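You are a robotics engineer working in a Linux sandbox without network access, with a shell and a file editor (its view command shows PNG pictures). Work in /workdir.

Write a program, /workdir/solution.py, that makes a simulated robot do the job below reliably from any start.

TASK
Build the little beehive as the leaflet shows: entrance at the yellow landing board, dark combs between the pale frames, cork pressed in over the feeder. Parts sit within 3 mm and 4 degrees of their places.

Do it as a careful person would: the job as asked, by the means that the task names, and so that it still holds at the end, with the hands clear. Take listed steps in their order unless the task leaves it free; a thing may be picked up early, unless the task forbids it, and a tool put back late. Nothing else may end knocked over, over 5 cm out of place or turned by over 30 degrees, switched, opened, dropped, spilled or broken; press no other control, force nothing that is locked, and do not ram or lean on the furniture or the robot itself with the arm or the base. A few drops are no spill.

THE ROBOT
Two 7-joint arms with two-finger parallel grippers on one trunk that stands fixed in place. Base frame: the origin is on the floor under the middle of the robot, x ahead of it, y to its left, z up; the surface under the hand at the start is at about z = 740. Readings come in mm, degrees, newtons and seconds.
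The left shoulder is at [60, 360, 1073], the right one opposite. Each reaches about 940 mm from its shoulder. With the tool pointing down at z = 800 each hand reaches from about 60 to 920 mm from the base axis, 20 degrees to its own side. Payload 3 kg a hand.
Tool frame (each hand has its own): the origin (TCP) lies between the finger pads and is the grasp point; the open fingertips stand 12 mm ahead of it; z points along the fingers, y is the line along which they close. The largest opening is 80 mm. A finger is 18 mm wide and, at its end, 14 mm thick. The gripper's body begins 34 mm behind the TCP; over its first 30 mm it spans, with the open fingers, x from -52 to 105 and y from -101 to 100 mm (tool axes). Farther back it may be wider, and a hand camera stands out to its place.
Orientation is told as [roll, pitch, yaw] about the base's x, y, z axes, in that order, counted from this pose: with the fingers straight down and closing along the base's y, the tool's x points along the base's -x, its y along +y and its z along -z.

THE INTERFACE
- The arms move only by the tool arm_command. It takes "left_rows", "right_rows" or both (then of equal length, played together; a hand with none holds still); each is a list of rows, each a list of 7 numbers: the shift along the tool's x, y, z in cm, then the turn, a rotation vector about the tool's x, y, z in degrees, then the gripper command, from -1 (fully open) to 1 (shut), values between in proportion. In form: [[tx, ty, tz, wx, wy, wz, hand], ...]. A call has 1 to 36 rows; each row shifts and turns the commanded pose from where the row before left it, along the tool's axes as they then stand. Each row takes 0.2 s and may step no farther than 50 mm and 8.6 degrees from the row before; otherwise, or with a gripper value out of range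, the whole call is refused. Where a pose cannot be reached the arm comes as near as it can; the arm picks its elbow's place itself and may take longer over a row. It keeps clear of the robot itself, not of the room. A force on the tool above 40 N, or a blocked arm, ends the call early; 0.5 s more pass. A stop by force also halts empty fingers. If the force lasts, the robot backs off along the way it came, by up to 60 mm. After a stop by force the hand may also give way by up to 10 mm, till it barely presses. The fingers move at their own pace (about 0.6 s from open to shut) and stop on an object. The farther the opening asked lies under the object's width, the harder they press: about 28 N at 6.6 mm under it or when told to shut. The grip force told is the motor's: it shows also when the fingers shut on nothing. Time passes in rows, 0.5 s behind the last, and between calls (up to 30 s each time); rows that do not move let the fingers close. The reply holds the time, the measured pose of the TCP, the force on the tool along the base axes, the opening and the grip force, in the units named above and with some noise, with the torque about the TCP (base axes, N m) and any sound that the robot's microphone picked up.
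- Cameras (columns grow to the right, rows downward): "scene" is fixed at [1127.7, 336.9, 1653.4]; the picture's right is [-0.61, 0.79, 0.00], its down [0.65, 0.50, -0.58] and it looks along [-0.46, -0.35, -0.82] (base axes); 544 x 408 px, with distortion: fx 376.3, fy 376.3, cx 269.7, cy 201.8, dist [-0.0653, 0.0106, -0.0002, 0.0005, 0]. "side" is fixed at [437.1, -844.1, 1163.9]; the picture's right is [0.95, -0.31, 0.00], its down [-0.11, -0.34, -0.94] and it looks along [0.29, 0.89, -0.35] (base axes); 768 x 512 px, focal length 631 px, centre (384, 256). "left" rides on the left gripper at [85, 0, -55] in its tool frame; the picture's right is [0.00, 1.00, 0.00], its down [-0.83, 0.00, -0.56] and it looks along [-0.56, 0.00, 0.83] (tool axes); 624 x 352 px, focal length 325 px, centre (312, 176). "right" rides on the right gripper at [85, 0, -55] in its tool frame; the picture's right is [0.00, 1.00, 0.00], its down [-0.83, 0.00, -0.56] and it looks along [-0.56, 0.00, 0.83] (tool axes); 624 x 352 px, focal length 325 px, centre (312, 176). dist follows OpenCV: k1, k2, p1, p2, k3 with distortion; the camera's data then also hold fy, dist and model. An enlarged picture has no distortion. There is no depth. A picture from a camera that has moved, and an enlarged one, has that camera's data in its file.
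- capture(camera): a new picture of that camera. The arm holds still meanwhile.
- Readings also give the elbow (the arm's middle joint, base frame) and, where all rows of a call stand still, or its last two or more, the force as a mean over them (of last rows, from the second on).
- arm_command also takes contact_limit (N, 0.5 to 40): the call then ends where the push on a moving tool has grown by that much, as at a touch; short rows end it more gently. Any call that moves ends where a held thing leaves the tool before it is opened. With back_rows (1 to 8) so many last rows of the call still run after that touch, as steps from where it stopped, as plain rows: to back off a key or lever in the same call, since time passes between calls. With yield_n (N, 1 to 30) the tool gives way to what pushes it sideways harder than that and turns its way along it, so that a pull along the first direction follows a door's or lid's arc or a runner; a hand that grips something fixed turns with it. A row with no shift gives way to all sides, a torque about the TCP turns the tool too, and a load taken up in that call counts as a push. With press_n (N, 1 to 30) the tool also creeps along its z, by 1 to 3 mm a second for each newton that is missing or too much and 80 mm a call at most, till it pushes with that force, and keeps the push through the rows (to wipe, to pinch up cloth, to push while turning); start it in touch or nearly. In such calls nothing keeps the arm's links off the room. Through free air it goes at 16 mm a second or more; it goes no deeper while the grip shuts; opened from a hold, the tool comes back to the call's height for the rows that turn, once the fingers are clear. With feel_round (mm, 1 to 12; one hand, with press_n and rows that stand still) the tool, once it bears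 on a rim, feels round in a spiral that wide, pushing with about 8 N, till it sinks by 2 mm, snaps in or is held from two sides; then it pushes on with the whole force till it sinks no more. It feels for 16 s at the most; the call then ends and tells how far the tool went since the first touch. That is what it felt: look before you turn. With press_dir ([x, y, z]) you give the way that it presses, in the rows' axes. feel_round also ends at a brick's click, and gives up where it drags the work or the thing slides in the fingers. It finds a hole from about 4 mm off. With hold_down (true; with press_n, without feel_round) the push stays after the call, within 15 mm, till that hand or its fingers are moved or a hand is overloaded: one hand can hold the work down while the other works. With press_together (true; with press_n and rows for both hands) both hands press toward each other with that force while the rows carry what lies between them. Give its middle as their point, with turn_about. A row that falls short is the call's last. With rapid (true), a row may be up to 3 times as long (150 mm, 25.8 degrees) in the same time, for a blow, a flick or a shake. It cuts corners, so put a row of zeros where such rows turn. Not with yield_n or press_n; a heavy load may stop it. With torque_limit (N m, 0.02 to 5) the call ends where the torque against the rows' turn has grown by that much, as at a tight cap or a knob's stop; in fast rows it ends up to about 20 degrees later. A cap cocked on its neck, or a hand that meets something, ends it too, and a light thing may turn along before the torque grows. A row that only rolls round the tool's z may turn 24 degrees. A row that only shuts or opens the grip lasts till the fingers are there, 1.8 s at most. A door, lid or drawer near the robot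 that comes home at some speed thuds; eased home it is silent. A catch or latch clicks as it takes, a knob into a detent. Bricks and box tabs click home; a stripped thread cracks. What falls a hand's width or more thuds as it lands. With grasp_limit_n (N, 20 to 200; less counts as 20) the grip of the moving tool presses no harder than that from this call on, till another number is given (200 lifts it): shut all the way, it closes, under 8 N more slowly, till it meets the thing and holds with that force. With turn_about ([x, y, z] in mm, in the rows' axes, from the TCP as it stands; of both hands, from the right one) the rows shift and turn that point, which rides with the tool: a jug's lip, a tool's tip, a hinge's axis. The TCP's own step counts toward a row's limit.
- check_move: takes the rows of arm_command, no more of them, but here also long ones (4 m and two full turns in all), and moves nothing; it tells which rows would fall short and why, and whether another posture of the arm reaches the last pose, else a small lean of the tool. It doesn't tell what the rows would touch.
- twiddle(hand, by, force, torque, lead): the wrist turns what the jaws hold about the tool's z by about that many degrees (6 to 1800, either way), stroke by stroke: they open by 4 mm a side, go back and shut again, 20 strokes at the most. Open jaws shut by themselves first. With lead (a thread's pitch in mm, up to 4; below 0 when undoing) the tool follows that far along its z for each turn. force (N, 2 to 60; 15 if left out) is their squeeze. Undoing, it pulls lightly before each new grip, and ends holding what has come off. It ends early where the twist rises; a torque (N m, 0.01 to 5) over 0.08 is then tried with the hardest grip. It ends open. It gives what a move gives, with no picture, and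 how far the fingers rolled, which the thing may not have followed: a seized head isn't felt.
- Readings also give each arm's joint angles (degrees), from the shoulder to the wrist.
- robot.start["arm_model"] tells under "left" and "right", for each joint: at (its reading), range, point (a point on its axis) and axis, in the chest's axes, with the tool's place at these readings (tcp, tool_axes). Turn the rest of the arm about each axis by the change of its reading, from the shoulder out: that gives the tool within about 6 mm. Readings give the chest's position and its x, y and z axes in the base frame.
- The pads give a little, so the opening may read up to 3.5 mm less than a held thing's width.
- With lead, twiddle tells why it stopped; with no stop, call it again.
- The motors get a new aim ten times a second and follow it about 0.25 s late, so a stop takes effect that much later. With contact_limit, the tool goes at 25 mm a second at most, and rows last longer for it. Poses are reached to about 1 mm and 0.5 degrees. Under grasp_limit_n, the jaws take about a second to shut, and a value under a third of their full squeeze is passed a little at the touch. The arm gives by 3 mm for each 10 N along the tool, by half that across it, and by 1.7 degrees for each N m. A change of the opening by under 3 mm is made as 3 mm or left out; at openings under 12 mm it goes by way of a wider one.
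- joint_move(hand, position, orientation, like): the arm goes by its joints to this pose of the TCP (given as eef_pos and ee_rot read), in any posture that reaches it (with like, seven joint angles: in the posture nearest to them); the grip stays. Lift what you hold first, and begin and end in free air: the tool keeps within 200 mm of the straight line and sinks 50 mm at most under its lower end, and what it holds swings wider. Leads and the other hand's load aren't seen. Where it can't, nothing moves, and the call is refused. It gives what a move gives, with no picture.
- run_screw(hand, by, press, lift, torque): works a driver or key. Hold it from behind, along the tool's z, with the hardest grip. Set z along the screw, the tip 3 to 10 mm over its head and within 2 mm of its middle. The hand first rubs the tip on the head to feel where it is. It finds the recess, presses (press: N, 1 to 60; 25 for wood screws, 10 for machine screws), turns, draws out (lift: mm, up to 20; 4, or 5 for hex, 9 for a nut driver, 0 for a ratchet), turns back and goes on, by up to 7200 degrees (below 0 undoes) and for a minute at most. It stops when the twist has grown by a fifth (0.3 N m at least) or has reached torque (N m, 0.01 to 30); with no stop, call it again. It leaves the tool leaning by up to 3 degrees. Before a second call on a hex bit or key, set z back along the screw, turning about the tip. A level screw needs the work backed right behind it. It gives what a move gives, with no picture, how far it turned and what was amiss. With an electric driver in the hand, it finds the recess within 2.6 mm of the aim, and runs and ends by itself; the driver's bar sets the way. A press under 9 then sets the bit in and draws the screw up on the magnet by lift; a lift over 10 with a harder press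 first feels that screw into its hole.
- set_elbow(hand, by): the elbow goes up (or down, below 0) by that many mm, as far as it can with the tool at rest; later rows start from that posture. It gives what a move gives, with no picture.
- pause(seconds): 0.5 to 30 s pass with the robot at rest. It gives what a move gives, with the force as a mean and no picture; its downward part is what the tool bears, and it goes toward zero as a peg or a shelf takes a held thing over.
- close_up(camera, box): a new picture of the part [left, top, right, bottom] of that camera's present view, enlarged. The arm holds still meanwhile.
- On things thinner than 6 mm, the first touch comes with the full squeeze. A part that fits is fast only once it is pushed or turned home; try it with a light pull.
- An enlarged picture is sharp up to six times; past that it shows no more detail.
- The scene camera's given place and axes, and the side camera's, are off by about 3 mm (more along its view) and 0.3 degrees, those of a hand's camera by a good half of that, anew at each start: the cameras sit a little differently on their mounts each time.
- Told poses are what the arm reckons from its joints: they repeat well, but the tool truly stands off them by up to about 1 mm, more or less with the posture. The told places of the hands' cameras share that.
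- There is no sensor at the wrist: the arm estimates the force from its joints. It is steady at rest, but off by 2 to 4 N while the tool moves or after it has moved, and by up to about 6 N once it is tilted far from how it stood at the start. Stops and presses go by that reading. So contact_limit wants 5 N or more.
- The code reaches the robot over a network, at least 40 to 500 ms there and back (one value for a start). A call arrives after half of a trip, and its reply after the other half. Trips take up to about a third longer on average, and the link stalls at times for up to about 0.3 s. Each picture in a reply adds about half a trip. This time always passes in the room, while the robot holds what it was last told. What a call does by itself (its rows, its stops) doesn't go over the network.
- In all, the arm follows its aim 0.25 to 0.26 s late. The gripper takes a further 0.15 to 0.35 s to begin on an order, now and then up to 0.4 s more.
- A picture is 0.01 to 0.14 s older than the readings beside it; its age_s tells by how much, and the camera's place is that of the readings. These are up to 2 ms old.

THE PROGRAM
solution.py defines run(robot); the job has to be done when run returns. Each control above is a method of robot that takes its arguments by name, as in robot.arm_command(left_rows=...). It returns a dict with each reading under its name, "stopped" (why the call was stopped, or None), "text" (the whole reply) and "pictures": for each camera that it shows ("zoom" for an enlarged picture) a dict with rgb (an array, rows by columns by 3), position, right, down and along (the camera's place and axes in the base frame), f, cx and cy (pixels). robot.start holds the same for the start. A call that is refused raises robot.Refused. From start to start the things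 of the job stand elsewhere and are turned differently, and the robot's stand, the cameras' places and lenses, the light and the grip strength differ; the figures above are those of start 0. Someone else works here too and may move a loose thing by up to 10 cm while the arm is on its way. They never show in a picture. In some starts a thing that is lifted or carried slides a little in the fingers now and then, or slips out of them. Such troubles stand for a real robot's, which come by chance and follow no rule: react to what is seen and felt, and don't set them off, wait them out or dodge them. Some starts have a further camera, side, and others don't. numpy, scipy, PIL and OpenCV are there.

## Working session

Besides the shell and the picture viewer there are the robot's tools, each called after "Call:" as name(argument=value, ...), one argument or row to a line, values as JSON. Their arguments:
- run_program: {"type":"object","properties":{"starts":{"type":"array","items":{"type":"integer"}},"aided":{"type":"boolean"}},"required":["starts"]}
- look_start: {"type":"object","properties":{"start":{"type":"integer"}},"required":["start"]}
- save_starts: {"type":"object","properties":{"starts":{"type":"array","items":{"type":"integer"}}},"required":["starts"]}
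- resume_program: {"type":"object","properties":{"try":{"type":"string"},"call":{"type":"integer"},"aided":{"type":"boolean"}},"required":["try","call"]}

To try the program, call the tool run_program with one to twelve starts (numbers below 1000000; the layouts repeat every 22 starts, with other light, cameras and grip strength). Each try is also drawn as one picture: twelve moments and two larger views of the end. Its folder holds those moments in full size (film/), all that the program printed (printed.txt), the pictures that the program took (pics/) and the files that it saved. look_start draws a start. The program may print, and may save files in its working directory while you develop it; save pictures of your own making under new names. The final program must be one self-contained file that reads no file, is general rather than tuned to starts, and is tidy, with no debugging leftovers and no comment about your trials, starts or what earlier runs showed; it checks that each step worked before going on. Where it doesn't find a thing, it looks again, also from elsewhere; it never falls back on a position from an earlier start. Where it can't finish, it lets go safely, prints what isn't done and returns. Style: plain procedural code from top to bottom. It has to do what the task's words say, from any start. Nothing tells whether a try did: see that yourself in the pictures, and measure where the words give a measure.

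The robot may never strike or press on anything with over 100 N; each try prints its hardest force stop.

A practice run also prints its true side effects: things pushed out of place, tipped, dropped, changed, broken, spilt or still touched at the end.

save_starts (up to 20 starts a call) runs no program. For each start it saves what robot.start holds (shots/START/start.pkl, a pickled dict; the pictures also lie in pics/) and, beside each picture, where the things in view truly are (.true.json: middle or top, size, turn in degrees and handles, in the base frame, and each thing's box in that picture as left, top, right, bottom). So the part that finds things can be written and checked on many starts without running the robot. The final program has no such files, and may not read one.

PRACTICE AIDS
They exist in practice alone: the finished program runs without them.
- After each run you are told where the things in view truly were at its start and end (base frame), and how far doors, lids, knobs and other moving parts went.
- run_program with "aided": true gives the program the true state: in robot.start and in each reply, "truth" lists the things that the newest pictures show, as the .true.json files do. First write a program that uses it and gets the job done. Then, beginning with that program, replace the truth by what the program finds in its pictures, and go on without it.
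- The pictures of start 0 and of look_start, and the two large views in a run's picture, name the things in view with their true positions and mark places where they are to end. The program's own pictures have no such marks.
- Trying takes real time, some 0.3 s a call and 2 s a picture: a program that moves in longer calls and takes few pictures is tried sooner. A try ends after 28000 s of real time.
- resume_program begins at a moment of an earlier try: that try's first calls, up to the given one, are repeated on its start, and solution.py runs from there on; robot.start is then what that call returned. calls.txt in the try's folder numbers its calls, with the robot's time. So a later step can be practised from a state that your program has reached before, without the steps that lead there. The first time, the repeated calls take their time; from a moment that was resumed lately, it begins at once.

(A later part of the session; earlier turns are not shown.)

```bash
cd /workdir && cat src/2_shapes.py; cat final.py build.sh mkexp.sh again.sh chk.py; head -30 ends047.txt
```

```text
# ---------------------------------------------------------------- the parts' shapes

WOOD = (125, 105, 82)       # the table's red, green and blue; the parts' colours are given for the same light
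BLUE, YELLOW, GREEN, ORANGE = (114, 154, 170), (210, 174, 66), (94, 118, 93), (183, 132, 77)
PALE, WHITE, TAN, CORK = (225, 195, 141), (244, 241, 230), (168, 148, 107), (191, 149, 96)
BROWN, LEMON, SHADED_BLUE, BEECH = (123, 82, 57), (238, 210, 97), (83, 114, 128), (185, 140, 85)
WAX, HONEY, GREY, STRAW = (190, 160, 68), (128, 82, 44), (70, 70, 67), (211, 178, 87)
LIGHTS = np.array([(1.08, 1.08, 1.1), (0.83, 0.81, 0.79), (0.64, 0.6, 0.57), (0.47, 0.43, 0.39)])     # from bright to shaded


def prism(outline, low, high, axis=2):
    """An outline drawn out along an axis: its edges (top, bottom, sides) and bounding planes."""
    rings = np.zeros((2, len(outline), 3))
    rings[:, :, [k for k in range(3) if k != axis]] = outline
    rings[:, :, axis] = [[low], [high]]
    after = np.roll(rings, -1, axis=1)
    way = np.eye(3)[axis]
    normals = np.cross(after[0] - rings[0], way)
    normals /= norm(normals, axis=1, keepdims=True)
    normals *= np.sign(((rings[0] - rings[0].mean(0)) * normals).sum(1))[:, None]
    planes = np.r_[np.c_[normals, (normals * rings[0]).sum(1)], [[*way, high], [*-way, -low]]]
    return {"top": np.stack([rings[1], after[1]], 1), "bottom": np.stack([rings[0], after[0]], 1),
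            "sides": np.stack([rings[0], rings[1]], 1), "planes": planes}


def box(x, y, z):
    return prism([(x[0], y[0]), (x[1], y[0]), (x[1], y[1]), (x[0], y[1])], min(z), max(z))


def both(half):
    return -half, half


def ring(radius, x=0.0, sides=20):
    angles = np.arange(sides) * 2 * np.pi / sides
    return np.c_[x + radius * np.cos(angles), radius * np.sin(angles)]


def all_edges(pieces):
    return [piece[kind] for piece in pieces for kind in ("top", "bottom", "sides")]


def spots(colour, xs, ys, zs):
    return [(point, colour) for point in grid(xs, ys, zs)]


def painted(colour, *solids):
    return [{**solid, "colour": colour} for solid in solids]


def shape(edges, solids, coloured):
    """Points along the edges with their directions, the convex solids, and spots of known colour that show from above."""
    points, ways = [], []
    for a, b in np.concatenate(edges):
        count = max(1, round(0.8 * norm(b - a) ** 0.72))
        points += [a + (b - a) * (k + 0.5) / count for k in range(count)]
        ways += [(b - a) / norm(b - a)] * count
    corners = [solid["sides"].reshape(-1, 3) for solid in solids]
    return {"points": np.array(points), "ways": np.array(ways), "corners": corners,
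            "solids": [solid["planes"] for solid in solids], "paints": np.array([solid["colour"] for solid in solids]),
            "bounds": np.array([np.concatenate(corners).min(0), np.concatenate(corners).max(0)]),
            "spots": np.array([spot for spot, _ in coloured]), "colours": np.array([colour for _, colour in coloured])}


def floor_shape():
    """Origin under the middle of the box, x away from the landing board."""
    solids = painted(ORANGE, box(both(107), both(77), (9.5, 19))) + painted(YELLOW, box((-145, -107), both(45), (10.5, 18.5)))
    edges = all_edges(solids)
    post = np.array([(0, 0), (24, 0), (24, 5.9), (18, 5.9), (18, 16.1), (24, 16.1),
                     (24, 24), (16.1, 24), (16.1, 18), (5.9, 18), (5.9, 24), (0, 24)])
    cores = np.array([[(0, 18), (0, 18)], [(0, 24), (0, 5.9)], [(0, 5.9), (0, 24)], [(16.1, 24), (16.1, 24)]])
    for sx, sy in grid((-1, 1), (-1, 1)):
        outline = prism(((107, 77) - post) * (sx, sy), 19, 125)
        edges += [outline["top"], outline["sides"]]
        solids += painted(ORANGE, *(box(sx * (107 - x), sy * (77 - y), (0, 125)) for x, y in cores))
    return shape(edges, solids, spots(YELLOW, [-126], [0, -32, 32], [18.5])
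                 + spots(ORANGE, [-98, 98], [-68, 68], [125]) + spots(ORANGE, [-70, 0, 70], [-50, 50], [19]))


def long_wall_shape():
    """Origin in the middle of the top edge, as for all walls and frames; the rail is on the +y side."""
    solids = painted(BLUE, box(both(88.5), both(4.5), (-105, 0))) + painted(TAN, box(both(81.6), (4.5, 11.5), (-31, -19)))
    for k in range(6):
        a, b = max(-81.6, (k - 3) * 32 + 8.7), min(81.6, (k - 2) * 32 - 8.7)
        solids += painted(TAN, prism([(a, -19), (b, -19), (b, -12), (b - 3, -9), (a + 3, -9), (a, -12)], 4.5, 11.5, 1))
    return shape(all_edges(solids), solids, spots(BLUE, [0, -82, -55, -28, 28, 55, 82], [0], [0])
                 + spots(TAN, [-48, -16, 16, 48], [8.5], [-9]) + spots(SHADED_BLUE, [-64, -22, 22, 64], [-4.5], [-22]))


def entrance_wall_shape():
    outline = [(-58.5, 0), (58.5, 0), (58.5, -105), (22, -105), (22, -96), (-22, -96), (-22, -105), (-58.5, -105)]
    legs = [box((22 * s, 58.5 * s), both(4.5), (-105, -96)) for s in (-1, 1)]
    solids = painted(YELLOW, box(both(58.5), both(4.5), (-96, 0)), *legs)
    return shape(all_edges([prism(outline, -4.5, 4.5, 1)]), solids, spots(YELLOW, [0, -53, -35, -18, 18, 35, 53], [0], [0]))


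def vent_wall_shape():
    wall = painted(BLUE, box(both(58.5), both(4.5), (-105, 0)))
    grille = [prism([(-x, -46 - z), (x, -46 - z), (x, z - 46), (-x, z - 46)], -4.55, 4.55, 1) for x, z in ((30, 18), (27, 15))]
    return shape(all_edges(wall) + [piece[face] for piece in grille for face in ("top", "bottom")],
                 wall + painted(GREY, grille[0]), spots(BLUE, [0, -53, -35, -18, 18, 35, 53], [0], [0]))


def frame_shape(label, filling, half_depth):
    bars = painted(PALE, box(both(60.5), both(8), (-10, 0)), box((44, 50), both(7.8), (-89, -10)),
                   box((-50, -44), both(7.8), (-89, -10)), box(both(44), both(7.8), (-89, -83)))
    mark = painted(label, box(both(20), both(6), (-1, 0.05)))
    return shape(all_edges(bars) + [mark[0]["top"]], bars + mark + painted(filling, box(both(44), both(half_depth), (-83, -10))),
                 spots(label, [0, -14, -7, 7, 14], [0], [0]) + spots(PALE, [-54, -40, -27, 27, 40, 54], [0], [0]))


def feeder_shape():
    solids = painted(WHITE, box((20, 60.5), both(8), (-10, 0)), box((-60.5, -20), both(8), (-10, 0)),
                     box(both(49.5), both(12), (-89, -10)),
                     box(both(24), (8, 11.6), (-10, 0)), box(both(24), (-11.6, -8), (-10, 0)))
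    return shape(all_edges(solids), solids, spots(WHITE, [40, 54, 27, -27, -40, -54], [0], [0]))


def cover_shape():
    """Origin under the middle, x toward the hole."""
    plate, plug, hole = box(both(107), both(77), (6, 12)), box(both(82), both(60), (0, 6)), prism(ring(9.5, 64), -0.05, 12.05)
    neck, knob, crown = prism(ring(9), 12, 21), prism(ring(13), 21, 32), prism(ring(11), 32, 34)
    return shape(all_edges([plate]) + [knob["top"], knob["bottom"], hole["top"]],
                 painted(PALE, plate, plug) + painted(BROWN, neck, knob, crown) + painted(GREY, hole),
                 spots(BROWN, [0], [0], [34]) + spots(PALE, [-98, -35, 35, 98], [-68, 68], [12])
                 + spots(PALE, [-64], [0, -4, 4], [12]))


def cork_shape():
    head, shaft = prism(ring(15), 12.3, 24), prism(ring(9), 0, 12.3)
    return shape([head["top"], head["bottom"], shaft["bottom"]], painted(CORK, head, shaft),
                 spots(CORK, [0, -8, 8], [0, -8, 8], [25]))


def roof_shape():
    """Origin under the middle, level with the skirt's lower edge, x along the ridge."""
    solids = painted(ORANGE, box(both(123.5), both(8), (63, 81)),
                     prism([(-86.2, 0), (86.2, 0), (86.2, 35.5), (0, 61), (-86.2, 35.5)], -116.4, 116.4, 0))
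    solids += painted(GREEN, *(prism([(0, 64.8), (s * 95, 36.9), (s * 95, 33), (0, 61)], -124, 124, 0) for s in (-1, 1)))
    return shape(all_edges(solids), solids,
                 spots(ORANGE, [0, -112, 112], [0], [81]) + spots(GREEN, [-112, 0, 112], [-84, 84], [40]))


def stand_shape(width, length):
    solids = painted(BEECH, box(both(width / 2), both(length / 2), (0, 27)))
    return shape(all_edges(solids), solids, [])


def table_shape():
    """In the base frame."""
    solids = (painted(STRAW, box(TABLE_X, TABLE_Y, (TABLE - 30, TABLE - 0.1)))
              + painted(WOOD, box(np.add(TABLE_X, (35, -35)), np.add(TABLE_Y, (35, -35)), (TABLE - 1, TABLE))))
    return shape(all_edges(solids), solids, [])


SHAPES = {"floor": floor_shape(), "long wall": long_wall_shape(), "entrance wall": entrance_wall_shape(),
          "vent wall": vent_wall_shape(), "feeder": feeder_shape(), "comb": frame_shape(BROWN, HONEY, 6),
          "pale frame": frame_shape(LEMON, WAX, 2), "cover": cover_shape(), "cork": cork_shape(),
          "roof": roof_shape(), "wall stand": stand_shape(110, 200), "frame stand": stand_shape(80, 244), "table": table_shape()}
STANDS = ["wall stand", "frame stand"]

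# How high over the table each part's origin is while the part waits (walls and frames in their stands).
WAITING = {"floor": 0, "cover": 0, "cork": 0, "roof": 0, "long wall": 115, "entrance wall": 115,
           "vent wall": 115, "feeder": 99, "comb": 99, "pale frame": 99}


def kind(name):
    return name.rstrip("12 ")


def shape_of(name):
    return SHAPES[kind(name)]


def hidden(points, eye, solids):
    """Which of the points lie in or behind one of the solids, seen from the eye."""
    covered = np.zeros(len(points), bool)
    for planes in solids:
        out_point = points @ planes[:, :3].T - planes[:, 3] + 0.15
        out_eye = planes[:, :3] @ eye - planes[:, 3] + 0.15
        cut = out_point / np.where(out_point == out_eye, 1e-9, out_point - out_eye)
        enter = np.where(out_point > 0, np.where(out_eye > 0, 2, cut), 0).max(1)
        leave = np.where((out_point <= 0) & (out_eye > 0), cut, 1).min(1)
        covered |= enter < leave
    return covered


def first_hits(starts, ways, solids):
    """For rays: how far each goes till it meets one of the solids, which that is, and its normal there."""
    lengths, which, normals = np.full(len(ways), np.inf), np.zeros(len(ways), int), np.zeros((len(ways), 3))
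    for k, planes in enumerate(solids):
        closing = -ways @ planes[:, :3].T
        cuts = (starts @ planes[:, :3].T - planes[:, 3]) / np.where(closing == 0, 1e-9, closing)
        entries = np.where(closing >= 0, cuts, -np.inf)
        enter, leave = entries.max(1), np.where(closing < 0, cuts, np.inf).min(1)
        hit = (0 < enter) & (enter < np.minimum(leave, lengths))
        lengths[hit], which[hit], normals[hit] = enter[hit], k, planes[entries[hit].argmax(1), :3]
    return lengths, which, normals


def skin_of(model, dice, count=240):
    """Evenly spread points of a part's surface, their normals, and the solids that they lie on."""
    aims, ways = dice.uniform(*model["bounds"], (9000, 3)), Rotation.random(9000, dice).apply((1, 0, 0))
    lengths, which, normals = first_hits(aims - 400 * ways, ways, model["solids"])
    hit = lengths < np.inf
    points = aims[hit] + (lengths[hit, None] - 400) * ways[hit]
    traits = np.c_[points, 0.1 * np.ptp(model["bounds"], axis=0).max() * normals[hit]]
    chosen, distances = [], np.full(len(points), np.inf)
    for _ in range(count):
        chosen.append(distances.argmax())
        distances = np.minimum(distances, norm(traits - traits[chosen[-1]], axis=1))
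    return points[chosen], normals[hit][chosen], which[hit][chosen]


def hand_solids(opening):
    """Fingers, gripper and wrist, in the tool's axes."""
    half = opening / 2 + 0.5
    fingers = [box(both(x), (s * half, s * (half + y)), z) for s in (-1, 1)
               for x, y, z in ((10, 14.5, (-9, 13)), (12, 28, (-36, -9)))]
    return [solid["planes"] for solid in fingers + [box(both(32), both(103), (-115, -34)), box(both(48), both(48), (-340, -115))]]


CAMERA_SOLIDS = [box((68, 106), both(18), (-88, -50))["planes"], box((30, 80), both(8), (-112, -66))["planes"]]


import ast, glob
text = "".join(open(f).read() for f in sorted(glob.glob("src/[1-8]*.py")))
drop = set()
for node in ast.walk(ast.parse(text)):
    if isinstance(node, ast.Expr) and isinstance(node.value, ast.Call) and getattr(node.value.func, "id", "") == "trace":
        drop |= set(range(node.lineno, node.end_lineno + 1))
lines = [l for k, l in enumerate(text.split("\n"), 1) if k not in drop]
open("solution.py", "w").write("\n".join(lines).rstrip() + "\n")
cat src/[1-9]*.py > solution.py; python3 -c "import solution"
#!/bin/sh
cat src/[1-9]*.py exp/common.py exp/$1.py > solution.py
#!/bin/sh
# again.sh RUN CALL [all] : goes on from the snapshot at that call
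cat > exp/again.py <<F
def _run(robot):
    import pickle
    sn = pickle.load(open("/workdir/runs/$1/snaps.pkl", "rb"))
    snap = [x for (tag, c), x in sn.items() if c == $2][-1][-1]
    for k in ("places", "built", "waited", "hands", "astray"):
        globals()[k].update(snap[k])
    note(robot.start)
    CALLS[0] = $2
    try:
        for step in steps():
            if step[2] not in built:
                attempt(robot, *step)
                if not "$3":
                    break
        print("DONE")
    except GiveUp as e:
        print("Stopped:", e)
F
sh mkexp.sh again
import sys, numpy as np
names = "long long entrance vent pale comb comb pale feeder cover roof cork".split()
seats = {"long": [(0, 62.5, 812), (0, -62.5, 812)], "entrance": [(-96, 0, 812)], "vent": [(96, 0, 812)], "pale": [(32, 0, 812), (-64, 0, 812)],
         "comb": [(0, 0, 812), (-32, 0, 812)], "feeder": [(64, 0, 812)], "cover": [(0, 0, 876)], "roof": [(0, 0, 893)], "cork": [(64, 0, 873)]}
for line in open(sys.argv[1]):
    head, rest = line.split("|")
    s, fx, fy, fa = map(float, head.split())
    c, n = np.cos(np.radians(fa)), np.sin(np.radians(fa))
    o = np.array([fx + 19 * c, fy + 19 * n])
    worst, turn, used = (0, ""), 0, set()
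    for name, p in zip(names, rest.split(";")):
        x, y, z, a = map(float, p.split())
        d = np.array([x, y]) - o
        l = np.array([c * d[0] + n * d[1], -n * d[0] + c * d[1], z])
        k = min(seats[name], key=lambda q: np.linalg.norm(l - q))
        used.add((name, k))
        worst = max(worst, (round(np.linalg.norm(l - k), 1), name))
        if name != "cork":
            turn = max(turn, abs((a - fa + 45) % 90 - 45))
    print(int(s), "worst offset", worst, "worst turn", turn, "distinct seats", len(used))
76 664 0 -100 | 599 -8 812 -100; 722 -29 812 80; 677 76 812 -10; 644 -113 812 -10; 671 45 812 -10; 661 -18 812 -10; 666 12 812 -10; 655 -50 812 -10; 650 -81 812 -10; 661 -18 876 -100; 660 -18 893 -100; 650 -81 873 -96
77 669 29 -100 | 605 20 812 -100; 728 0 812 80; 682 105 812 -10; 650 -84 812 -10; 661 -22 812 -9; 666 9 812 -10; 671 42 812 -10; 677 74 812 -10; 655 -53 812 -10; 666 11 876 -100; 666 11 893 -100; 655 -52 873 -104
78 663 27 -100 | 598 20 812 -100; 721 -3 812 80; 677 103 812 -10; 642 -86 812 -10; 654 -23 812 -11; 665 39 812 -10; 660 7 812 -11; 671 71 812 169; 648 -55 812 -10; 660 9 876 -100; 659 9 893 -101; 649 -54 873 -90
79 664 27 -100 | 599 18 812 -100; 722 -3 812 81; 677 103 812 -10; 645 -87 812 -10; 671 71 812 -10; 660 8 812 -9; 666 39 812 -10; 655 -23 812 -10; 651 -55 812 -10; 660 9 876 -100; 661 9 893 -100; 650 -54 873 -105
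80 653 38 -99 | 588 30 812 -99; 712 10 812 81; 665 114 812 -9; 635 -76 812 -9; 660 83 812 171; 650 20 812 -9; 655 52 812 -9; 646 -12 812 -9; 641 -43 812 -9; 650 20 876 -99; 650 19 893 -99; 640 -43 873 -99
81 671 30 -100 | 607 21 812 -100; 730 0 812 81; 684 105 812 -10; 652 -84 812 -9; 678 74 812 -10; 674 41 812 -9; 669 10 812 -9; 663 -21 812 -10; 658 -53 812 -9; 669 11 876 -100; 669 11 893 -100; 658 -52 873 -128
82 672 27 -99 | 607 17 812 -99; 731 -2 812 81; 684 103 812 -9; 655 -87 812 -9; 680 71 812 -9; 669 7 812 -9; 674 38 812 -9; 665 -24 812 -8; 660 -56 812 -9; 670 7 876 -99; 669 8 893 -99; 660 -56 873 -94
83 669 -2 -100 | 605 -10 812 -100; 728 -32 812 80; 683 74 812 -10; 650 -116 812 -10; 678 42 812 -10; 666 -21 812 -10; 672 10 812 -10; 661 -52 812 -10; 655 -84 812 -10; 667 -20 876 -100; 667 -20 893 -100; 656 -83 873 -108
84 670 29 -100 | 606 22 812 -100; 729 0 812 80; 684 104 812 -10; 650 -85 812 -10; 678 73 812 170; 668 11 812 -10; 672 42 812 -10; 662 -21 812 -10; 657 -52 812 -10; 667 11 876 -100; 668 11 893 -100; 656 -52 873 -79
85 670 26 -100 | 606 18 812 -100; 729 -3 812 80; 683 102 812 -10; 651 -87 812 -10; 679 70 812 -10; 673 39 812 -10; 668 7 812 -10; 662 -24 812 -10; 656 -56 812 -10; 667 8 876 -99; 667 9 893 -100; 656 -55 873 -138
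```

```bash
cd /workdir && cat src/3_vision.py
```

```text
# ---------------------------------------------------------------- seeing

places = {}   # part -> its pose, as last seen
built = {}    # part in the hive -> its pose in the floor's axes
astray = set()    # parts that have fallen or jammed, and may lie anyhow
mistaken = []     # parts, each with a pose in which it was seen but not felt
hands = {}    # side -> what is known of that hand

ON_TABLE = np.array([20, 20, 0.15, 0.03, 0.03, 10])    # how far a fit may move a part, in the part's axes
IN_STAND = np.array([20, 20, 0.3, 0.5, 0.1, 10])
LOOSE = np.array([20, 20, 20, 10, 10, 10])
HIVE = np.array([10, 10, 0.5, 0.08, 0.08, 5])
MOUNT_DOUBT = np.array([2, 2, 4, 0.25, 0.25, 0.25])    # how far off a camera may be, in its own axes
EYE_DOUBT = np.array([0.5, 0.5, 0.8, 0.08, 0.08, 0.08])    # the same, once it has been calibrated


def view_of(picture, side):
    """A hand camera's picture, made ready for matching."""
    told = np.eye(4)
    axes = np.c_[picture["right"], picture["down"], picture["along"]]
    told[:3, :3], told[:3, 3] = Rotation.from_matrix(axes).as_matrix(), picture["position"]
    image = np.log(cv2.GaussianBlur(picture["rgb"].astype(np.float32), (0, 0), 0.7) + 20)
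    dx, dy = (cv2.Sobel(image, -1, *order, scale=1 / 8) for order in ((1, 0), (0, 1)))
    slopes = np.array([norm(dx * np.cos(a) + dy * np.sin(a), axis=2) for a in np.arange(8) * np.pi / 8])
    lines = np.clip((slopes - np.roll(slopes, 4, 0) - 0.008) / 0.04, 0, 1).astype(np.float32)
    blockers = [(hand["tool"], hand_solids(hand["opening"]) + CAMERA_SOLIDS * (other != side))
                for other, hand in hands.items()]
    view = {"side": side, "told": told, "offset": hands[side]["mount"], "blockers": blockers,
            "f": picture["f"], "centre": np.array([picture["cx"], picture["cy"]]) - 0.5,
            "image": image, "lines": np.array([cv2.GaussianBlur(line, (0, 0), 1.3) for line in lines])}
    return {**view, "tints": tint(image), "gain": camera_gain(view)}


def tint(logs):
    """From the logarithms of red, green and blue: two hues and the brightness."""
    return logs[..., [0, 2, 1]] - logs[..., 1:2] * np.float32([1, 1, 0])


def camera_gain(view):
    """By how much the camera raises red, green and blue, judged by the bare table when it was last well in sight."""
    points = grid(np.arange(TABLE_X[0] + 45, 1000, 15), np.arange(TABLE_Y[0] + 45, TABLE_Y[1] - 45, 15), [TABLE])
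    points = points[in_sight(view, None, np.eye(4), points)]
    rows, columns, _ = nearest_pixels(view, pixels(view, apply(inv(camera(view)), points)))
    gains = (np.exp(view["image"][rows, columns]) - 20) / WOOD
    gains = gains[gains.max(1) < 1.22 * gains.min(1)]
    if len(gains) > 150:
        hands[view["side"]]["gain"] = np.median(gains, axis=0)
    return hands[view["side"]]["gain"]


def camera(view):
    return view["told"] @ twist(view["offset"])


def pixels(view, points):
    """Where points given in the camera's axes show."""
    return view["centre"] + view["f"] * points[..., :2] / np.maximum(points[..., 2:], 1)


def nearest_pixels(view, at):
    """Rows and columns at these picture positions, and whether they lie in the picture."""
    rows, columns = view["image"].shape[:2]
    inside = (at[..., 0] > 3) & (at[..., 0] < columns - 4) & (at[..., 1] > 3) & (at[..., 1] < rows - 4)
    at = np.where(inside[..., None], at + 0.5, 0).astype(int)
    return at[..., 1], at[..., 0], inside


def in_sight(view, name, T, points):
    """Which of a part's points the camera sees, with the part at T."""
    eye = camera(view)
    seen = nearest_pixels(view, pixels(view, apply(inv(eye) @ T, points)))[2]
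    parts = [(place, shape_of(other)["solids"]) for other, place in {**places, name: T}.items() if other]
    for place, solids in parts + view["blockers"]:
        back = inv(place)
        seen[seen] = ~hidden(apply(back @ T, points[seen]), (back @ eye)[:3, 3], solids)
    return seen


def likeness(view, seen, colours, shading=0.22):
    """How well tints of a picture agree with the colours, as this camera shows them."""
    wanted = tint(np.log(np.minimum(255, colours * view["gain"]) + 20))
    spread = np.hypot((0.05, 0.05, shading), tint(np.log(colours + 20)) * (0.1, 0.13, 0))
    return 1 / (1 + ((((seen - wanted) / spread) ** 2).sum(-1) / 4) ** 2)


def colour_match(view, points, colours):
    rows, columns, inside = nearest_pixels(view, pixels(view, points))
    return np.where(inside, likeness(view, view["tints"][rows, columns], colours), 0.3)


def edge_match(view, poses, points, ways):
    """For each pose, how well edges run through the points in the given ways."""
    poses = inv(camera(view)) @ poses
    at = pixels(view, apply(poses, points))
    along = pixels(view, apply(poses, points + ways)) - at
    across = np.round(np.arctan2(along[..., 0], -along[..., 1]) * 8 / np.pi).astype(int) % 8
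    rows, columns, inside = nearest_pixels(view, at)
    return np.where(inside, view["lines"][across, rows, columns], 0.2).mean(-1)


def best_match(name, views, T, poses):
    """Of the poses near T, the one whose edges agree best with the pictures."""
    model, scores = shape_of(name), np.zeros(len(poses))
    for view in views:
        seen = np.flatnonzero(in_sight(view, name, T, model["points"]))
        some = seen[::max(1, len(seen) // 100)]
        if len(some):
            scores += len(seen) * edge_match(view, poses, model["points"][some], model["ways"][some])
    return poses[scores.argmax()]


def find_edges(view, name, T, reach):
    """For a part's edge points in sight: the nearest edge in the picture, within about reach pixels (more if near)."""
    model = shape_of(name)
    seen = in_sight(view, name, T, model["points"])
    points, to_camera = model["points"][seen], inv(camera(view)) @ T
    if len(points) == 0:
        return points, np.zeros((0, 2)), np.zeros((0, 2)), np.zeros(0)
    at = pixels(view, apply(to_camera, points))
    along = pixels(view, apply(to_camera, points + model["ways"][seen])) - at
    along /= norm(along, axis=1, keepdims=True) + 1e-9
    across = along[:, ::-1] * (1, -1)
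    reach = reach * np.clip(view["f"] / apply(to_camera, points)[:, 2:] / 2, 1, 2.5)
    steps = np.arange(-int(reach.max()) - 3, int(reach.max()) + 4)
    profile = 0
    for k in range(-2, 3):
        line = ((at + k * along)[:, None] + steps[:, None] * across[:, None]).astype(np.float32)
        profile += cv2.remap(view["image"], line, None, cv2.INTER_LINEAR, borderMode=cv2.BORDER_REPLICATE) / 5
    slope = norm(profile[:, 2:] - profile[:, :-2], axis=2)
    before, here, after = slope[:, :-2], slope[:, 1:-1], slope[:, 2:]
    merit = ((here >= before) & (here > after)) * np.minimum(here, 0.3) * np.exp(-(steps[2:-2] / reach) ** 2)
    best = np.arange(len(points)), merit.argmax(1)
    offset = steps[2:-2][best[1]] + (0.5 * (before - after) / np.minimum(before - 2 * here + after, -1e-6))[best]
    found = merit[best] > 0
    weight = np.clip((here[best] - 0.03) / 0.1, 0, 1) * found
    return points, at + (offset * found)[:, None] * across, across, weight


def edge_misses(view, T, edges):
    """By how many pixels a part at T misses the edges found for it, and the pixels to a millimetre there.

    Also gives how these misses change with a twist of the part and with one of the camera.
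    """
    points, at, across, _ = edges
    to_camera = inv(camera(view)) @ T
    seen = apply(to_camera, points)
    scale = view["f"] / seen[:, 2]
    pull = scale[:, None] * np.c_[across, -(across * seen[:, :2]).sum(1) / seen[:, 2]]
    own = pull @ to_camera[:3, :3]
    return (((pixels(view, seen) - at) * across).sum(1), scale,
            np.c_[own, np.radians(np.cross(points, own))], -np.c_[pull, np.radians(np.cross(seen, pull))])


def edge_share(name, T, views):
    """The share of a part's edge points in sight that lie on edges of the pictures."""
    hits = []
    for view in views:
        edges = find_edges(view, name, T, 2)
        miss, scale, _, _ = edge_misses(view, T, edges)
        hits += list((edges[3] > 0.1) & (abs(miss) < np.hypot(0.85, 0.45 * scale)))
    return float(np.mean(hits)) if len(hits) >= 12 else 0.0


def fit_together(views, parts, reaches, eye_doubts=None):
    """Lays the edges of parts on those of the pictures, and gives the parts' poses.

    A part is given by its name, its likeliest pose, the doubt about that and the pose to begin from.
    The cameras named in eye_doubts are fitted along with the parts.
    """
    sides = list(eye_doubts or {})
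    offsets = {view["side"]: view["offset"] for view in views}
    state = np.array([untwist(inv(likely) @ start) for _, likely, _, start in parts]
                     + [offsets[side] - hands[side]["mount"] for side in sides])
    stiffness = 1 / np.ravel([doubt for _, _, doubt, _ in parts] + [eye_doubts[side] for side in sides]) ** 2
    for reach in reaches:
        terms = []
        for view in views:
            for k, (name, likely, _, _) in enumerate(parts):
                T = likely @ twist(state[k])
                edges = find_edges(view, name, T, reach)
                miss, scale, by_part, by_eye = edge_misses(view, T, edges)
                slopes = np.zeros((len(miss), *state.shape))
                slopes[:, k] = by_part
                if view["side"] in sides:
                    slopes[:, len(parts) + sides.index(view["side"])] = by_eye
                spread = np.hypot(reach / 3, 0.25 * scale) * np.clip(scale / 2, 1, reach / 1.5)
                terms.append((miss, edges[3] / (1.5 + scale ** 2 / 2), spread, slopes.reshape(len(miss), state.size)))
        miss, weight, spread, slopes = (np.concatenate(column) for column in zip(*terms))
        step = np.zeros(state.size)
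        for _ in range(6):
            trust = weight / (1 + ((miss + slopes @ step) / spread) ** 2) ** 2
            step = np.linalg.solve(slopes.T @ (trust[:, None] * slopes) + np.diag(stiffness),
                                   -slopes.T @ (trust * miss) - stiffness * state.ravel())
        state += step.reshape(state.shape)
        for view in views:
            if view["side"] in sides:
                view["offset"] = hands[view["side"]]["mount"] + state[len(parts) + sides.index(view["side"])]
    return [likely @ twist(moved) for (_, likely, _, _), moved in zip(parts, state)]


def fit(name, likely, views, doubt, reaches=(7, 5, 3.5, 2.5, 2, 1.5, 1.5), start=None):
    """The pose of one part, and the share of its edges that are matched."""
    T, = fit_together(views, [(name, likely, doubt, likely if start is None else start)], reaches)
    return T, edge_share(name, T, views)


def track(name, likely, views, doubt, others, start=None):
    """Fits a part that may have gone to one of the other poses."""
    here = fit(name, likely, views, doubt, (4, 3, 2.5, 2, 1.5), start)
    there = fit(name, likely, views, doubt, (4, 3, 2.5, 2, 1.5), best_match(name, views, here[0], others))
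    return there if there[1] > here[1] + 0.04 else here


def colour_share(name, T, views):
    """How well the part's spots in sight have their colours."""
    model, matches = shape_of(name), [0.5]
    for view in views:
        seen = in_sight(view, name, T, model["spots"])
        matches += list(colour_match(view, apply(inv(camera(view)) @ T, model["spots"][seen]), model["colours"][seen]))
    return np.mean(matches[1:] or matches)


def either_way(name, T, views, doubt):
    """Fits a part near T, also turned right round. Gives the better pose and the match's merit."""
    options = []
    for guess in (T, T @ pose(yaw=180)):
        U, share = fit(name, guess, views, doubt, (4, 3, 2.5, 2, 1.5))
        options.append((U, share * colour_share(name, U, views) ** 0.6))
    return options[int(options[1][1] > options[0][1] + 0.03)]


def taken(name, T):
    """Whether another part is known to be where this one would be."""
    middle = apply(T, shape_of(name)["bounds"].mean(0))
    return any((planes[:, :3] @ apply(inv(place), middle) - planes[:, 3]).max() < 4
               for other, place in places.items() if other != name for planes in shape_of(other)["solids"])


def guesses_for(name, view, near):
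    """The likeliest poses of a waiting part, anywhere in a picture and turned anyhow."""
    model, rest = shape_of(name), shift(z=TABLE + WAITING[kind(name)])
    overhead = apply(inv(rest), (0, 0, 5000))
    on_top = ~np.any([hidden(model["spots"], eye, model["solids"])
                      for eye in apply(inv(rest), grid(both(600), both(600), [5000]))], axis=0)
    marks, colours = apply(rest, model["spots"][on_top]), model["colours"][on_top]
    outline = np.flatnonzero(~hidden(model["points"], overhead, model["solids"]))
    outline = outline[apply(rest, model["points"][outline])[:, 2] > marks[:, 2].min() - 3]
    outline = outline[::max(1, len(outline) // 120)]
    to_camera = inv(camera(view))

    anchors = grid(np.arange(TABLE_X[0], 1000, 2.5), np.arange(*TABLE_Y, 2.5), [marks[0, 2]])
    if near is not None:
        anchors = anchors[norm(anchors[:, :2] - near[:2, 3], axis=1) < 280]
    anchors = anchors[colour_match(view, apply(to_camera, anchors), colours[0]) > 0.4]
    anchors = anchors[::max(1, round(len(anchors) / 5000))]
    if len(anchors) == 0:
        return []
    span = norm(marks[:, :2] - marks[0, :2], axis=1).max()
    poses, scores = [], []
    for yaw in np.arange(0, 360, 360 / round(span * 1.3)):
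        turn = pose(yaw=yaw)
        origins = anchors - apply(turn, marks[0])
        score = colour_match(view, apply(to_camera, origins[:, None] + apply(turn, marks)), colours).mean(1)
        best = np.argsort(-score)[:600]
        poses.append(twist(np.c_[origins[best], np.zeros((len(best), 3))]) @ turn @ rest)
        scores.append(score[best])
    poses, scores = np.concatenate(poses), np.concatenate(scores)
    best = np.argsort(-scores)[:12000]
    poses = poses[best]
    scores = scores[best] * edge_match(view, poses, model["points"][outline], model["ways"][outline])

    guesses = []
    while len(guesses) < 3 and scores.max() > 0.1:
        guess = poses[scores.argmax()]
        like = norm(poses[:, :3, 3] - guess[:3, 3], axis=1) < 8
        if span > 30:
            like &= abs((poses[:, :3, 0] * guess[:3, 0]).sum(1)) > 0.95
        scores[like] = 0
        if not taken(name, guess):
            guesses.append(guess)
    return guesses


def search(name, views, doubt, near=None):
    """Looks all over some pictures for a waiting part. Gives its pose and the match's merit."""
    options = [either_way(name, fit(name, guess, views, doubt, (7, 5, 3.5))[0], views, doubt)
               for view in views for guess in guesses_for(name, view, near)]
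    return max((option for option in options if not taken(name, option[0])), key=lambda option: option[1], default=(None, 0))


def blocks(ignore):
    """The corners of each convex piece of the known parts."""
    return [apply(place, corners) for name, place in places.items() if name not in ignore
            for corners in shape_of(name)["corners"]]


def map_cells(points):
    return np.clip((points[..., :2] - (300, -800)) / 2 + 0.5, 0, (549, 799)).astype(np.int32)


def relief(ignore, margin):
    """A map of how high the table and the known parts stand, each widened by the margin."""
    chart = np.zeros((800, 550), np.float32)
    for block in sorted([grid(TABLE_X, TABLE_Y, [TABLE])] + blocks(ignore), key=lambda block: block[:, 2].max()):
        cv2.fillConvexPoly(chart, cv2.convexHull(map_cells(block)), float(block[:, 2].max()))
    return cv2.dilate(chart, cv2.getStructuringElement(cv2.MORPH_ELLIPSE, (margin + 1, margin + 1)))


def height_over(chart, points):
    cells = map_cells(points)
    return points[..., 2] - chart[cells[..., 1], cells[..., 0]]


def backdrop(view, name):
    """Draws the table and the other known parts. Gives each pixel's depth, and the colour that is to be expected there."""
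    rows, columns = view["image"].shape[:2]
    rays = np.c_[(grid(np.arange(0.5, rows, 2), np.arange(0.5, columns, 2))[:, ::-1] - view["centre"]) / view["f"],
                 np.ones(rows * columns // 4)]
    depths, colours = np.full(len(rays), 3000.0), np.zeros((len(rays), 3))
    for other, place in {**places, "table": np.eye(4)}.items():
        model, eye = shape_of(other), inv(place) @ camera(view)
        ways = rays @ eye[:3, :3].T
        near = np.flatnonzero(first_hits(eye[:3, 3], ways, [box(*model["bounds"].T)["planes"]])[0] < depths * (other != name))
        lengths, which, _ = first_hits(eye[:3, 3], ways[near], model["solids"])
        nearer = lengths < depths[near]
        depths[near[nearer]], colours[near[nearer]] = lengths[nearer], model["paints"][which[nearer]]
    for place, solids in view["blockers"]:
        eye = inv(place) @ camera(view)
        depths = np.minimum(depths, first_hits(eye[:3, 3], rays @ eye[:3, :3].T, solids)[0])
    return (values.reshape(rows // 2, columns // 2, -1).repeat(2, 0).repeat(2, 1) for values in (depths, colours))


def evidence_in(view, name):
    """How much each pixel speaks for each of a part's solids rather than for the known scene, and the scene's depth."""
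    def shows(colour):
        return np.max([likeness(view, view["tints"], colour * light, 0.13) for light in LIGHTS], axis=0)

    depths, expected = backdrop(view, name)
    explained = np.where(expected.any(2), 0.25, 0.6)
    for colour in np.unique(expected[::2, ::2].reshape(-1, 3), axis=0):
        region = cv2.dilate((expected == colour).all(2).astype(np.uint8), np.ones((5, 5), np.uint8))
        explained = np.maximum(explained, region * shows(colour))
    colours, which = np.unique(shape_of(name)["paints"], axis=0, return_inverse=True)
    return np.array([shows(colour) - explained for colour in colours], np.float32)[which.ravel()], depths[..., 0]


def skin_match(skin, views, evidence, poses):
    """For each pose, how much the pictures speak for the part's being there, and how much of it they show."""
    points, normals, which = skin
    matched, shown = 0, 1e-6
    for view, (chart, depths) in zip(views, evidence):
        to_camera = inv(camera(view)) @ poses
        seen = apply(to_camera, points)
        rows, columns, inside = nearest_pixels(view, pixels(view, seen))
        eyes = -np.einsum("nij,ni->nj", to_camera[:, :3, :3], to_camera[:, :3, 3])
        areas = np.maximum(0, eyes @ normals.T - (points * normals).sum(1)) / norm(eyes, axis=1, keepdims=True)
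        areas *= inside & (seen[..., 2] < depths[rows, columns] + 4)
        matched += (areas * chart[which, rows, columns]).mean(1)
        shown += areas.mean(1)
    return matched / len(views), shown / len(views)


def climb(rate, poses, centre, sizes, dice):
    """Improves each pose by random steps of the given sizes. Gives the poses, the best first."""
    for size in sizes:
        steps = dice.normal(size=(len(poses), 14, 6)) * size * dice.choice([0.3, 1], (len(poses), 14, 6))
        steps[:, 0] = 0
        tried = poses[:, None] @ shift(*centre) @ twist(steps) @ shift(*-centre)
        rates = rate(tried.reshape(-1, 4, 4)).reshape(len(poses), -1)
        poses = tried[np.arange(len(poses)), rates.argmax(1)]
    return poses[np.argsort(-rates.max(1))]


def distinct(poses, centre, count, distance, angle):
    """The first few of the poses that differ from each other."""
    kept = []
    for T in poses:
        if len(kept) < count and not any(norm(apply(T, centre) - apply(K, centre)) < distance and apart(T, K)[1] <= angle
                                         for K in kept):
            kept.append(T)
    return kept


def overlap(name, T):
    """The share of a part's edge points that lie well within the table, or within parts that have no room for it."""
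    points = apply(T, shape_of(name)["points"])
    return np.mean((gap(points, [name, *STANDS, *["cover"] * (name == "cork")]) < -2) | (points[:, 2] < TABLE - 2.5))


def stood(name, T, up):
    """The pose next to T in which the part stands on the table with its axis up pointing upward."""
    model = shape_of(name)
    centre = apply(T, model["bounds"].mean(0))
    tip = Rotation.align_vectors([(0, 0, 1)], [T[:3, :3] @ up])[0].as_rotvec(degrees=True)
    T = shift(*centre) @ turns(tip) @ shift(*-centre) @ T
    return shift(z=TABLE - apply(T, np.concatenate(model["corners"]))[:, 2].min()) @ T


def odds_of(name, T):
    """How credible a pose is before the pictures are asked: less if it is upside down, or if the fingers have felt otherwise."""
    felt = sum(np.all(np.less(apart(T, wrong), (30, 25))) for other, wrong in mistaken if other == name)
    return 0.6 ** (felt + (T[2, 2] < -0.7 and name != "cork"))


def search_loose(name, views, target, guesses):
    """Looks in several pictures of a place for a part that may lie anyhow. Gives its pose and the match's merit."""
    dice, model = np.random.default_rng(0), shape_of(name)
    centre, size = model["bounds"].mean(0), np.ptp(model["bounds"], axis=0)
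    skin, evidence = skin_of(model, dice), [evidence_in(view, name) for view in views]
    ground, supports = relief([name, *STANDS], 0), relief([name], 10)

    def rate(poses, count):
        sunk = np.mean(height_over(ground, apply(poses, skin[0][:40])) < -12, axis=1)
        remote = np.maximum(0, norm(apply(poses, centre[None])[:, 0, :2] - target, axis=1) / 180 - 1)
        return skin_match([trait[:count] for trait in skin], views, evidence, poses)[0] - 0.05 * (sunk + remote)

    def judge(guess, reaches):
        T, share = fit(name, guess, views, LOOSE, reaches)
        matched, shown = np.ravel(skin_match(skin, views, evidence, T[None]))
        share *= matched > 0.005 and height_over(supports, apply(T, skin[0])).min() < 15
        score = share ** 2 * max(0, matched) * (1 - overlap(name, T)) ** 4 * odds_of(name, T)
        trace("option", T, share, matched, shown, overlap(name, T), 100 * score)
        return score, T, share

    options = [judge(guess, (8, 6, 4, 3, 2, 1.5)) for guess in guesses]
    score, T, share = max(options, key=lambda option: option[0])
    if (share > 0.8 and score > 0.012 and overlap(name, T) == 0 and odds_of(name, T) == 1
            and min(apart(T, guess)[0] for guess in guesses) < 5):
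        return T, share

    seeds = grid(np.arange(TABLE_X[0] - 20, 1100, 7), np.arange(*TABLE_Y, 7), np.arange(TABLE + 6, TABLE + 200, 8))
    seeds, chance = seeds[height_over(ground, seeds) > 0], 0
    for view, (chart, depths) in zip(views, evidence):
        seen = apply(inv(camera(view)), seeds)
        rows, columns, inside = nearest_pixels(view, pixels(view, seen))
        chance += cv2.blur(chart.max(0), (7, 7))[rows, columns] * inside * (seen[:, 2] < depths[rows, columns])
    chance = np.exp(5 * chance - norm(seeds[:, :2] - target, axis=1) / 60)
    seeds = seeds[dice.choice(len(seeds), 600, p=chance / chance.sum())]
    poses = shifts(seeds) @ turns(Rotation.random(len(seeds), dice).as_rotvec(degrees=True)) @ shift(*-centre)
    stride = np.r_[np.full(3, size.max() / 100), 1, 1, 1]
    poses = climb(lambda poses: rate(poses, 50), poses, centre, np.outer([40, 40, 30, 30, 20, 20, 15, 15], stride), dice)
    poses = climb(lambda poses: rate(poses, 120), poses[:150], centre, np.outer([20, 15, 15, 10, 10, 7, 7, 5], stride), dice)

    quarter_turns = turns(Rotation.create_group("O").as_rotvec(degrees=True))
    alike = [shift(*centre) @ turn @ shift(*-centre) for turn in quarter_turns if abs(abs(turn[:3, :3]) @ size - size).max() < 35]
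    poses = np.array([T @ turn for T in distinct(poses, centre, 6, 0.3 * size.max(), 30) for turn in alike] * 2 + guesses)
    poses = climb(lambda poses: rate(poses, 240), poses, centre, np.outer([8, 8, 5, 5, 4, 3, 3, 2, 2, 1], stride), dice)

    options += [judge(guess, (8, 6, 4, 3, 2, 1.5)) for guess in distinct(poses, centre, 14, 8, 12)]
    if name == "cork":      # which rests on an end, on its rim, or on rim and shaft
        spot, nearby = apply(max(options, key=lambda option: option[0])[1], centre), shifts(grid(*[np.arange(-9, 9.1, 1.5)] * 3))
        for tilt, yaw in [(0, 0), (180, 0), *grid([62, 90], np.arange(0, 360, 20))]:
            T = pose(spot, pitch=tilt, yaw=yaw) @ shift(*-centre)
            options.append(judge(best_match(name, views, T, nearby @ T), (3, 2, 1.5)))
    for _ in range(2):
        best = distinct([T for _, T, _ in sorted(options, key=lambda option: -option[0])], centre, 3, 5, 8)
        again = [best[0] @ turn for turn in alike]
        again += [stood(name, T, max([*np.eye(3), *-np.eye(3)], key=lambda axis: axis @ T[2, :3])) for T in again]
        again += [T @ shift(*centre) @ twist(dice.normal(size=6) * 2.5) @ shift(*-centre) for T in best * 3]
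        again = np.array(again)[np.argsort(-rate(np.array(again), 240))]
        options += [judge(guess, (5, 3.5, 2.5, 2, 1.5)) for guess in distinct(again, centre, 18, 1, 2)]
    _, T, share = max(options, key=lambda option: option[0])
    return T, share
```

```bash
cd /workdir && cat src/9_dev.py exp/common.py; ls exp; ls runs | tail -40; cat rec.sh lg.sh
```

```text
CALLS = [0]
HOOK = [None]
INJECT = {}     # dev only: part -> number of carried rows after which the fingers are opened, to practise recovery
SNAPS = {}


def trace(tag, *args):
    def show(a):
        if isinstance(a, np.ndarray) and a.shape == (4, 4):
            return str(np.r_[a[:3, 3], Rotation.from_matrix(a[:3, :3]).as_euler("xyz", degrees=True)].round(1))
        if isinstance(a, list) and a and isinstance(a[0], dict):
            return ""
        if isinstance(a, (np.ndarray, list)):
            return str(np.round(a, 2))
        return f"{a:.2f}" if isinstance(a, (float, np.floating)) else str(a)
    import warnings
    warnings.simplefilter("ignore")
    np.set_printoptions(suppress=True, linewidth=200)
    if tag == "follow":
        side, reply, n = args
        h = hands[side]
        sound = [l for l in reply["text"].split("\n") if any(k in l for k in ("sound", "heard", "thud", "click", "microphone"))]
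        print(f"  #{CALLS[0]} t{reply['time']} {side[0]} n{n}", show(h["tool"] @ DOWN), "err", untwist(inv(h["aim"]) @ h["tool"]).round(1),
              "F", h["force"], "w", h["opening"], (reply["stopped"] or "")[:80], *sound)
    else:
        print(f"#{CALLS[0]}", tag, *map(show, args))
    if tag == "locate":
        import copy
        SNAPS[("locate", CALLS[0])] = (args[0], args[1], args[2], snapshot())
    if HOOK[0]:
        HOOK[0](tag, args)


def snapshot():
    import copy
    return copy.deepcopy({"places": places, "hands": hands, "built": built, "astray": astray, "waited": waited})


_recover, _attempt = recover, attempt


def recover(robot, side, name, seats):
    print(f"#{CALLS[0]} RECOVER {name}")
    SNAPS[("recover", CALLS[0])] = (side, name, seats, snapshot())
    return _recover(robot, side, name, seats)


def attempt(robot, step, side, name, seats=()):
    print(f"#{CALLS[0]} STEP {name}")
    SNAPS[("step", CALLS[0])] = (side, name, seats, snapshot())
    return _attempt(robot, step, side, name, seats)


class Counted:
    def __init__(self, robot):
        self.robot, self.log = robot, []

    def raw(self, name, kw):
        try:
            r = getattr(self.robot, name)(**kw)
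        except self.robot.Refused as e:
            self.log.append((name, {"refused": str(e), "pictures": {}}))
            CALLS[0] += 1
            raise
        CALLS[0] += 1
        self.log.append((name, {**r, "pictures": {k: {q: v for q, v in p.items() if q != "rgb"} for k, p in r.get("pictures", {}).items()}}))
        return r

    def __getattr__(self, name):
        if name in ("start", "Refused"):
            return getattr(self.robot, name)

        def call(**kw):
            for side, hand in hands.items():
                rows = kw.get(side + "_rows")
                if name == "arm_command" and rows and hand["holds"] in INJECT:
                    left = INJECT[hand["holds"]]
                    INJECT[hand["holds"]] -= len(rows)
                    if left < len(rows):
                        del INJECT[hand["holds"]]
                        rows = (rows + [[0.0] * 7] * 4)[:min(left + 4, 36)]
                        rows = [r[:6] + [1.0 if k < left else 1 - (hand["opening"] + 24) / 40] for k, r in enumerate(rows)]
                        print(f"#{CALLS[0]} INJECT {hand['holds']}")
                        self.raw(name, {side + "_rows": rows})
                        return {**self.raw(name, {side + "_rows": [[0.0] * 6 + [1.0]]}), "stopped": "injected"}
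            return self.raw(name, kw)
        return call


_run = run


def run(robot):
    import pickle
    counted = Counted(robot)
    try:
        _run(counted)
    except Exception:
        import traceback
        print(traceback.format_exc())
    print(" " * 2400)
    if not getattr(robot, "__dict__", {}).get("replay"):
        pickle.dump(({k: v for k, v in robot.start.items() if k != "pictures"}, counted.log), open("replies.pkl", "wb"))
        pickle.dump(SNAPS, open("snaps.pkl", "wb"))
def begin(robot):
    for side in SIGN:
        hands[side] = {"mount": np.zeros(6), "gain": np.ones(3), "calibrated": True, "failed": [], "grip": -1.0, "holds": None,
                       "arm": arm_of(__import__("pickle").load(open("/workdir/runs/032_start68/replies.pkl", "rb"))[0], side)}
    note(robot.start)
    for side, hand in hands.items():
        hand["aim"] = hand["tool"]
        hand["grip"] = float(np.clip(1 - hand["opening"] / 40, -1, 1))


def truth(robot, name, cam="scene"):
    r = robot.capture(camera=cam)
    t = r["truth"]
    t = t["things"] if isinstance(t, dict) else t
    out = [x for x in t if x["name"] == name]
    print("TRUTH", [{k: v for k, v in x.items() if k != "box"} for x in out])
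    return out[0] if out else None
again.py
collect.py
common.py
corner.py
drag.py
drag2.py
drops.py
horiz.py
horiz2.py
knob.py
lay.py
loop.py
loopbody.py
survey.py
turn.py
045_start66
046_start66
047_start76
047_start77
047_start78
047_start79
047_start80
047_start81
047_start82
047_start83
047_start84
047_start85
048_start86
048_start87
048_start88
048_start89
048_start90
048_start91
048_start92
048_start93
048_start94
048_start95
048_start96
048_start97
049_start89
049_start92
049_start93
049_start94
050_start92
051_start92
052_start92
053_start89
054_start89
055_start89
056_start89
057_start89
058_start89
059_start89
060_start89
061_start89
#!/bin/sh
grep -E "PLAN|INJECT|Setback|RECOVER|Stopped|Traceback|Error|locate|proper|makeshift|ways|slide|nudge|hindrance|neighbour|refused|not back| seat " runs/$1/printed.txt | sed -E 's/(ways [0-9.]*) .*/\1/; s/ +/ /g; s/\. / /g' | awk -v f=${2:-0} '{n=substr($1,2)+0; if (n>=f) on=1; if (on) print}' | grep -v " seat " | cut -c1-${3:-170}
#!/bin/sh
# lg.sh RUN from to
grep -v " option " runs/$1/printed.txt | sed -E 's/ +/ /g; s/\. / /g; s/ t[0-9.]+ / /; s/\[ /[/g; s/ \]/]/g' | awk -v f=$2 -v t=$3 '{s=$1; if (substr(s,1,1)=="#") n=substr(s,2)+0; if (n>=f && n<=t && NF>0) print}' | cut -c1-${4:-175}
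```

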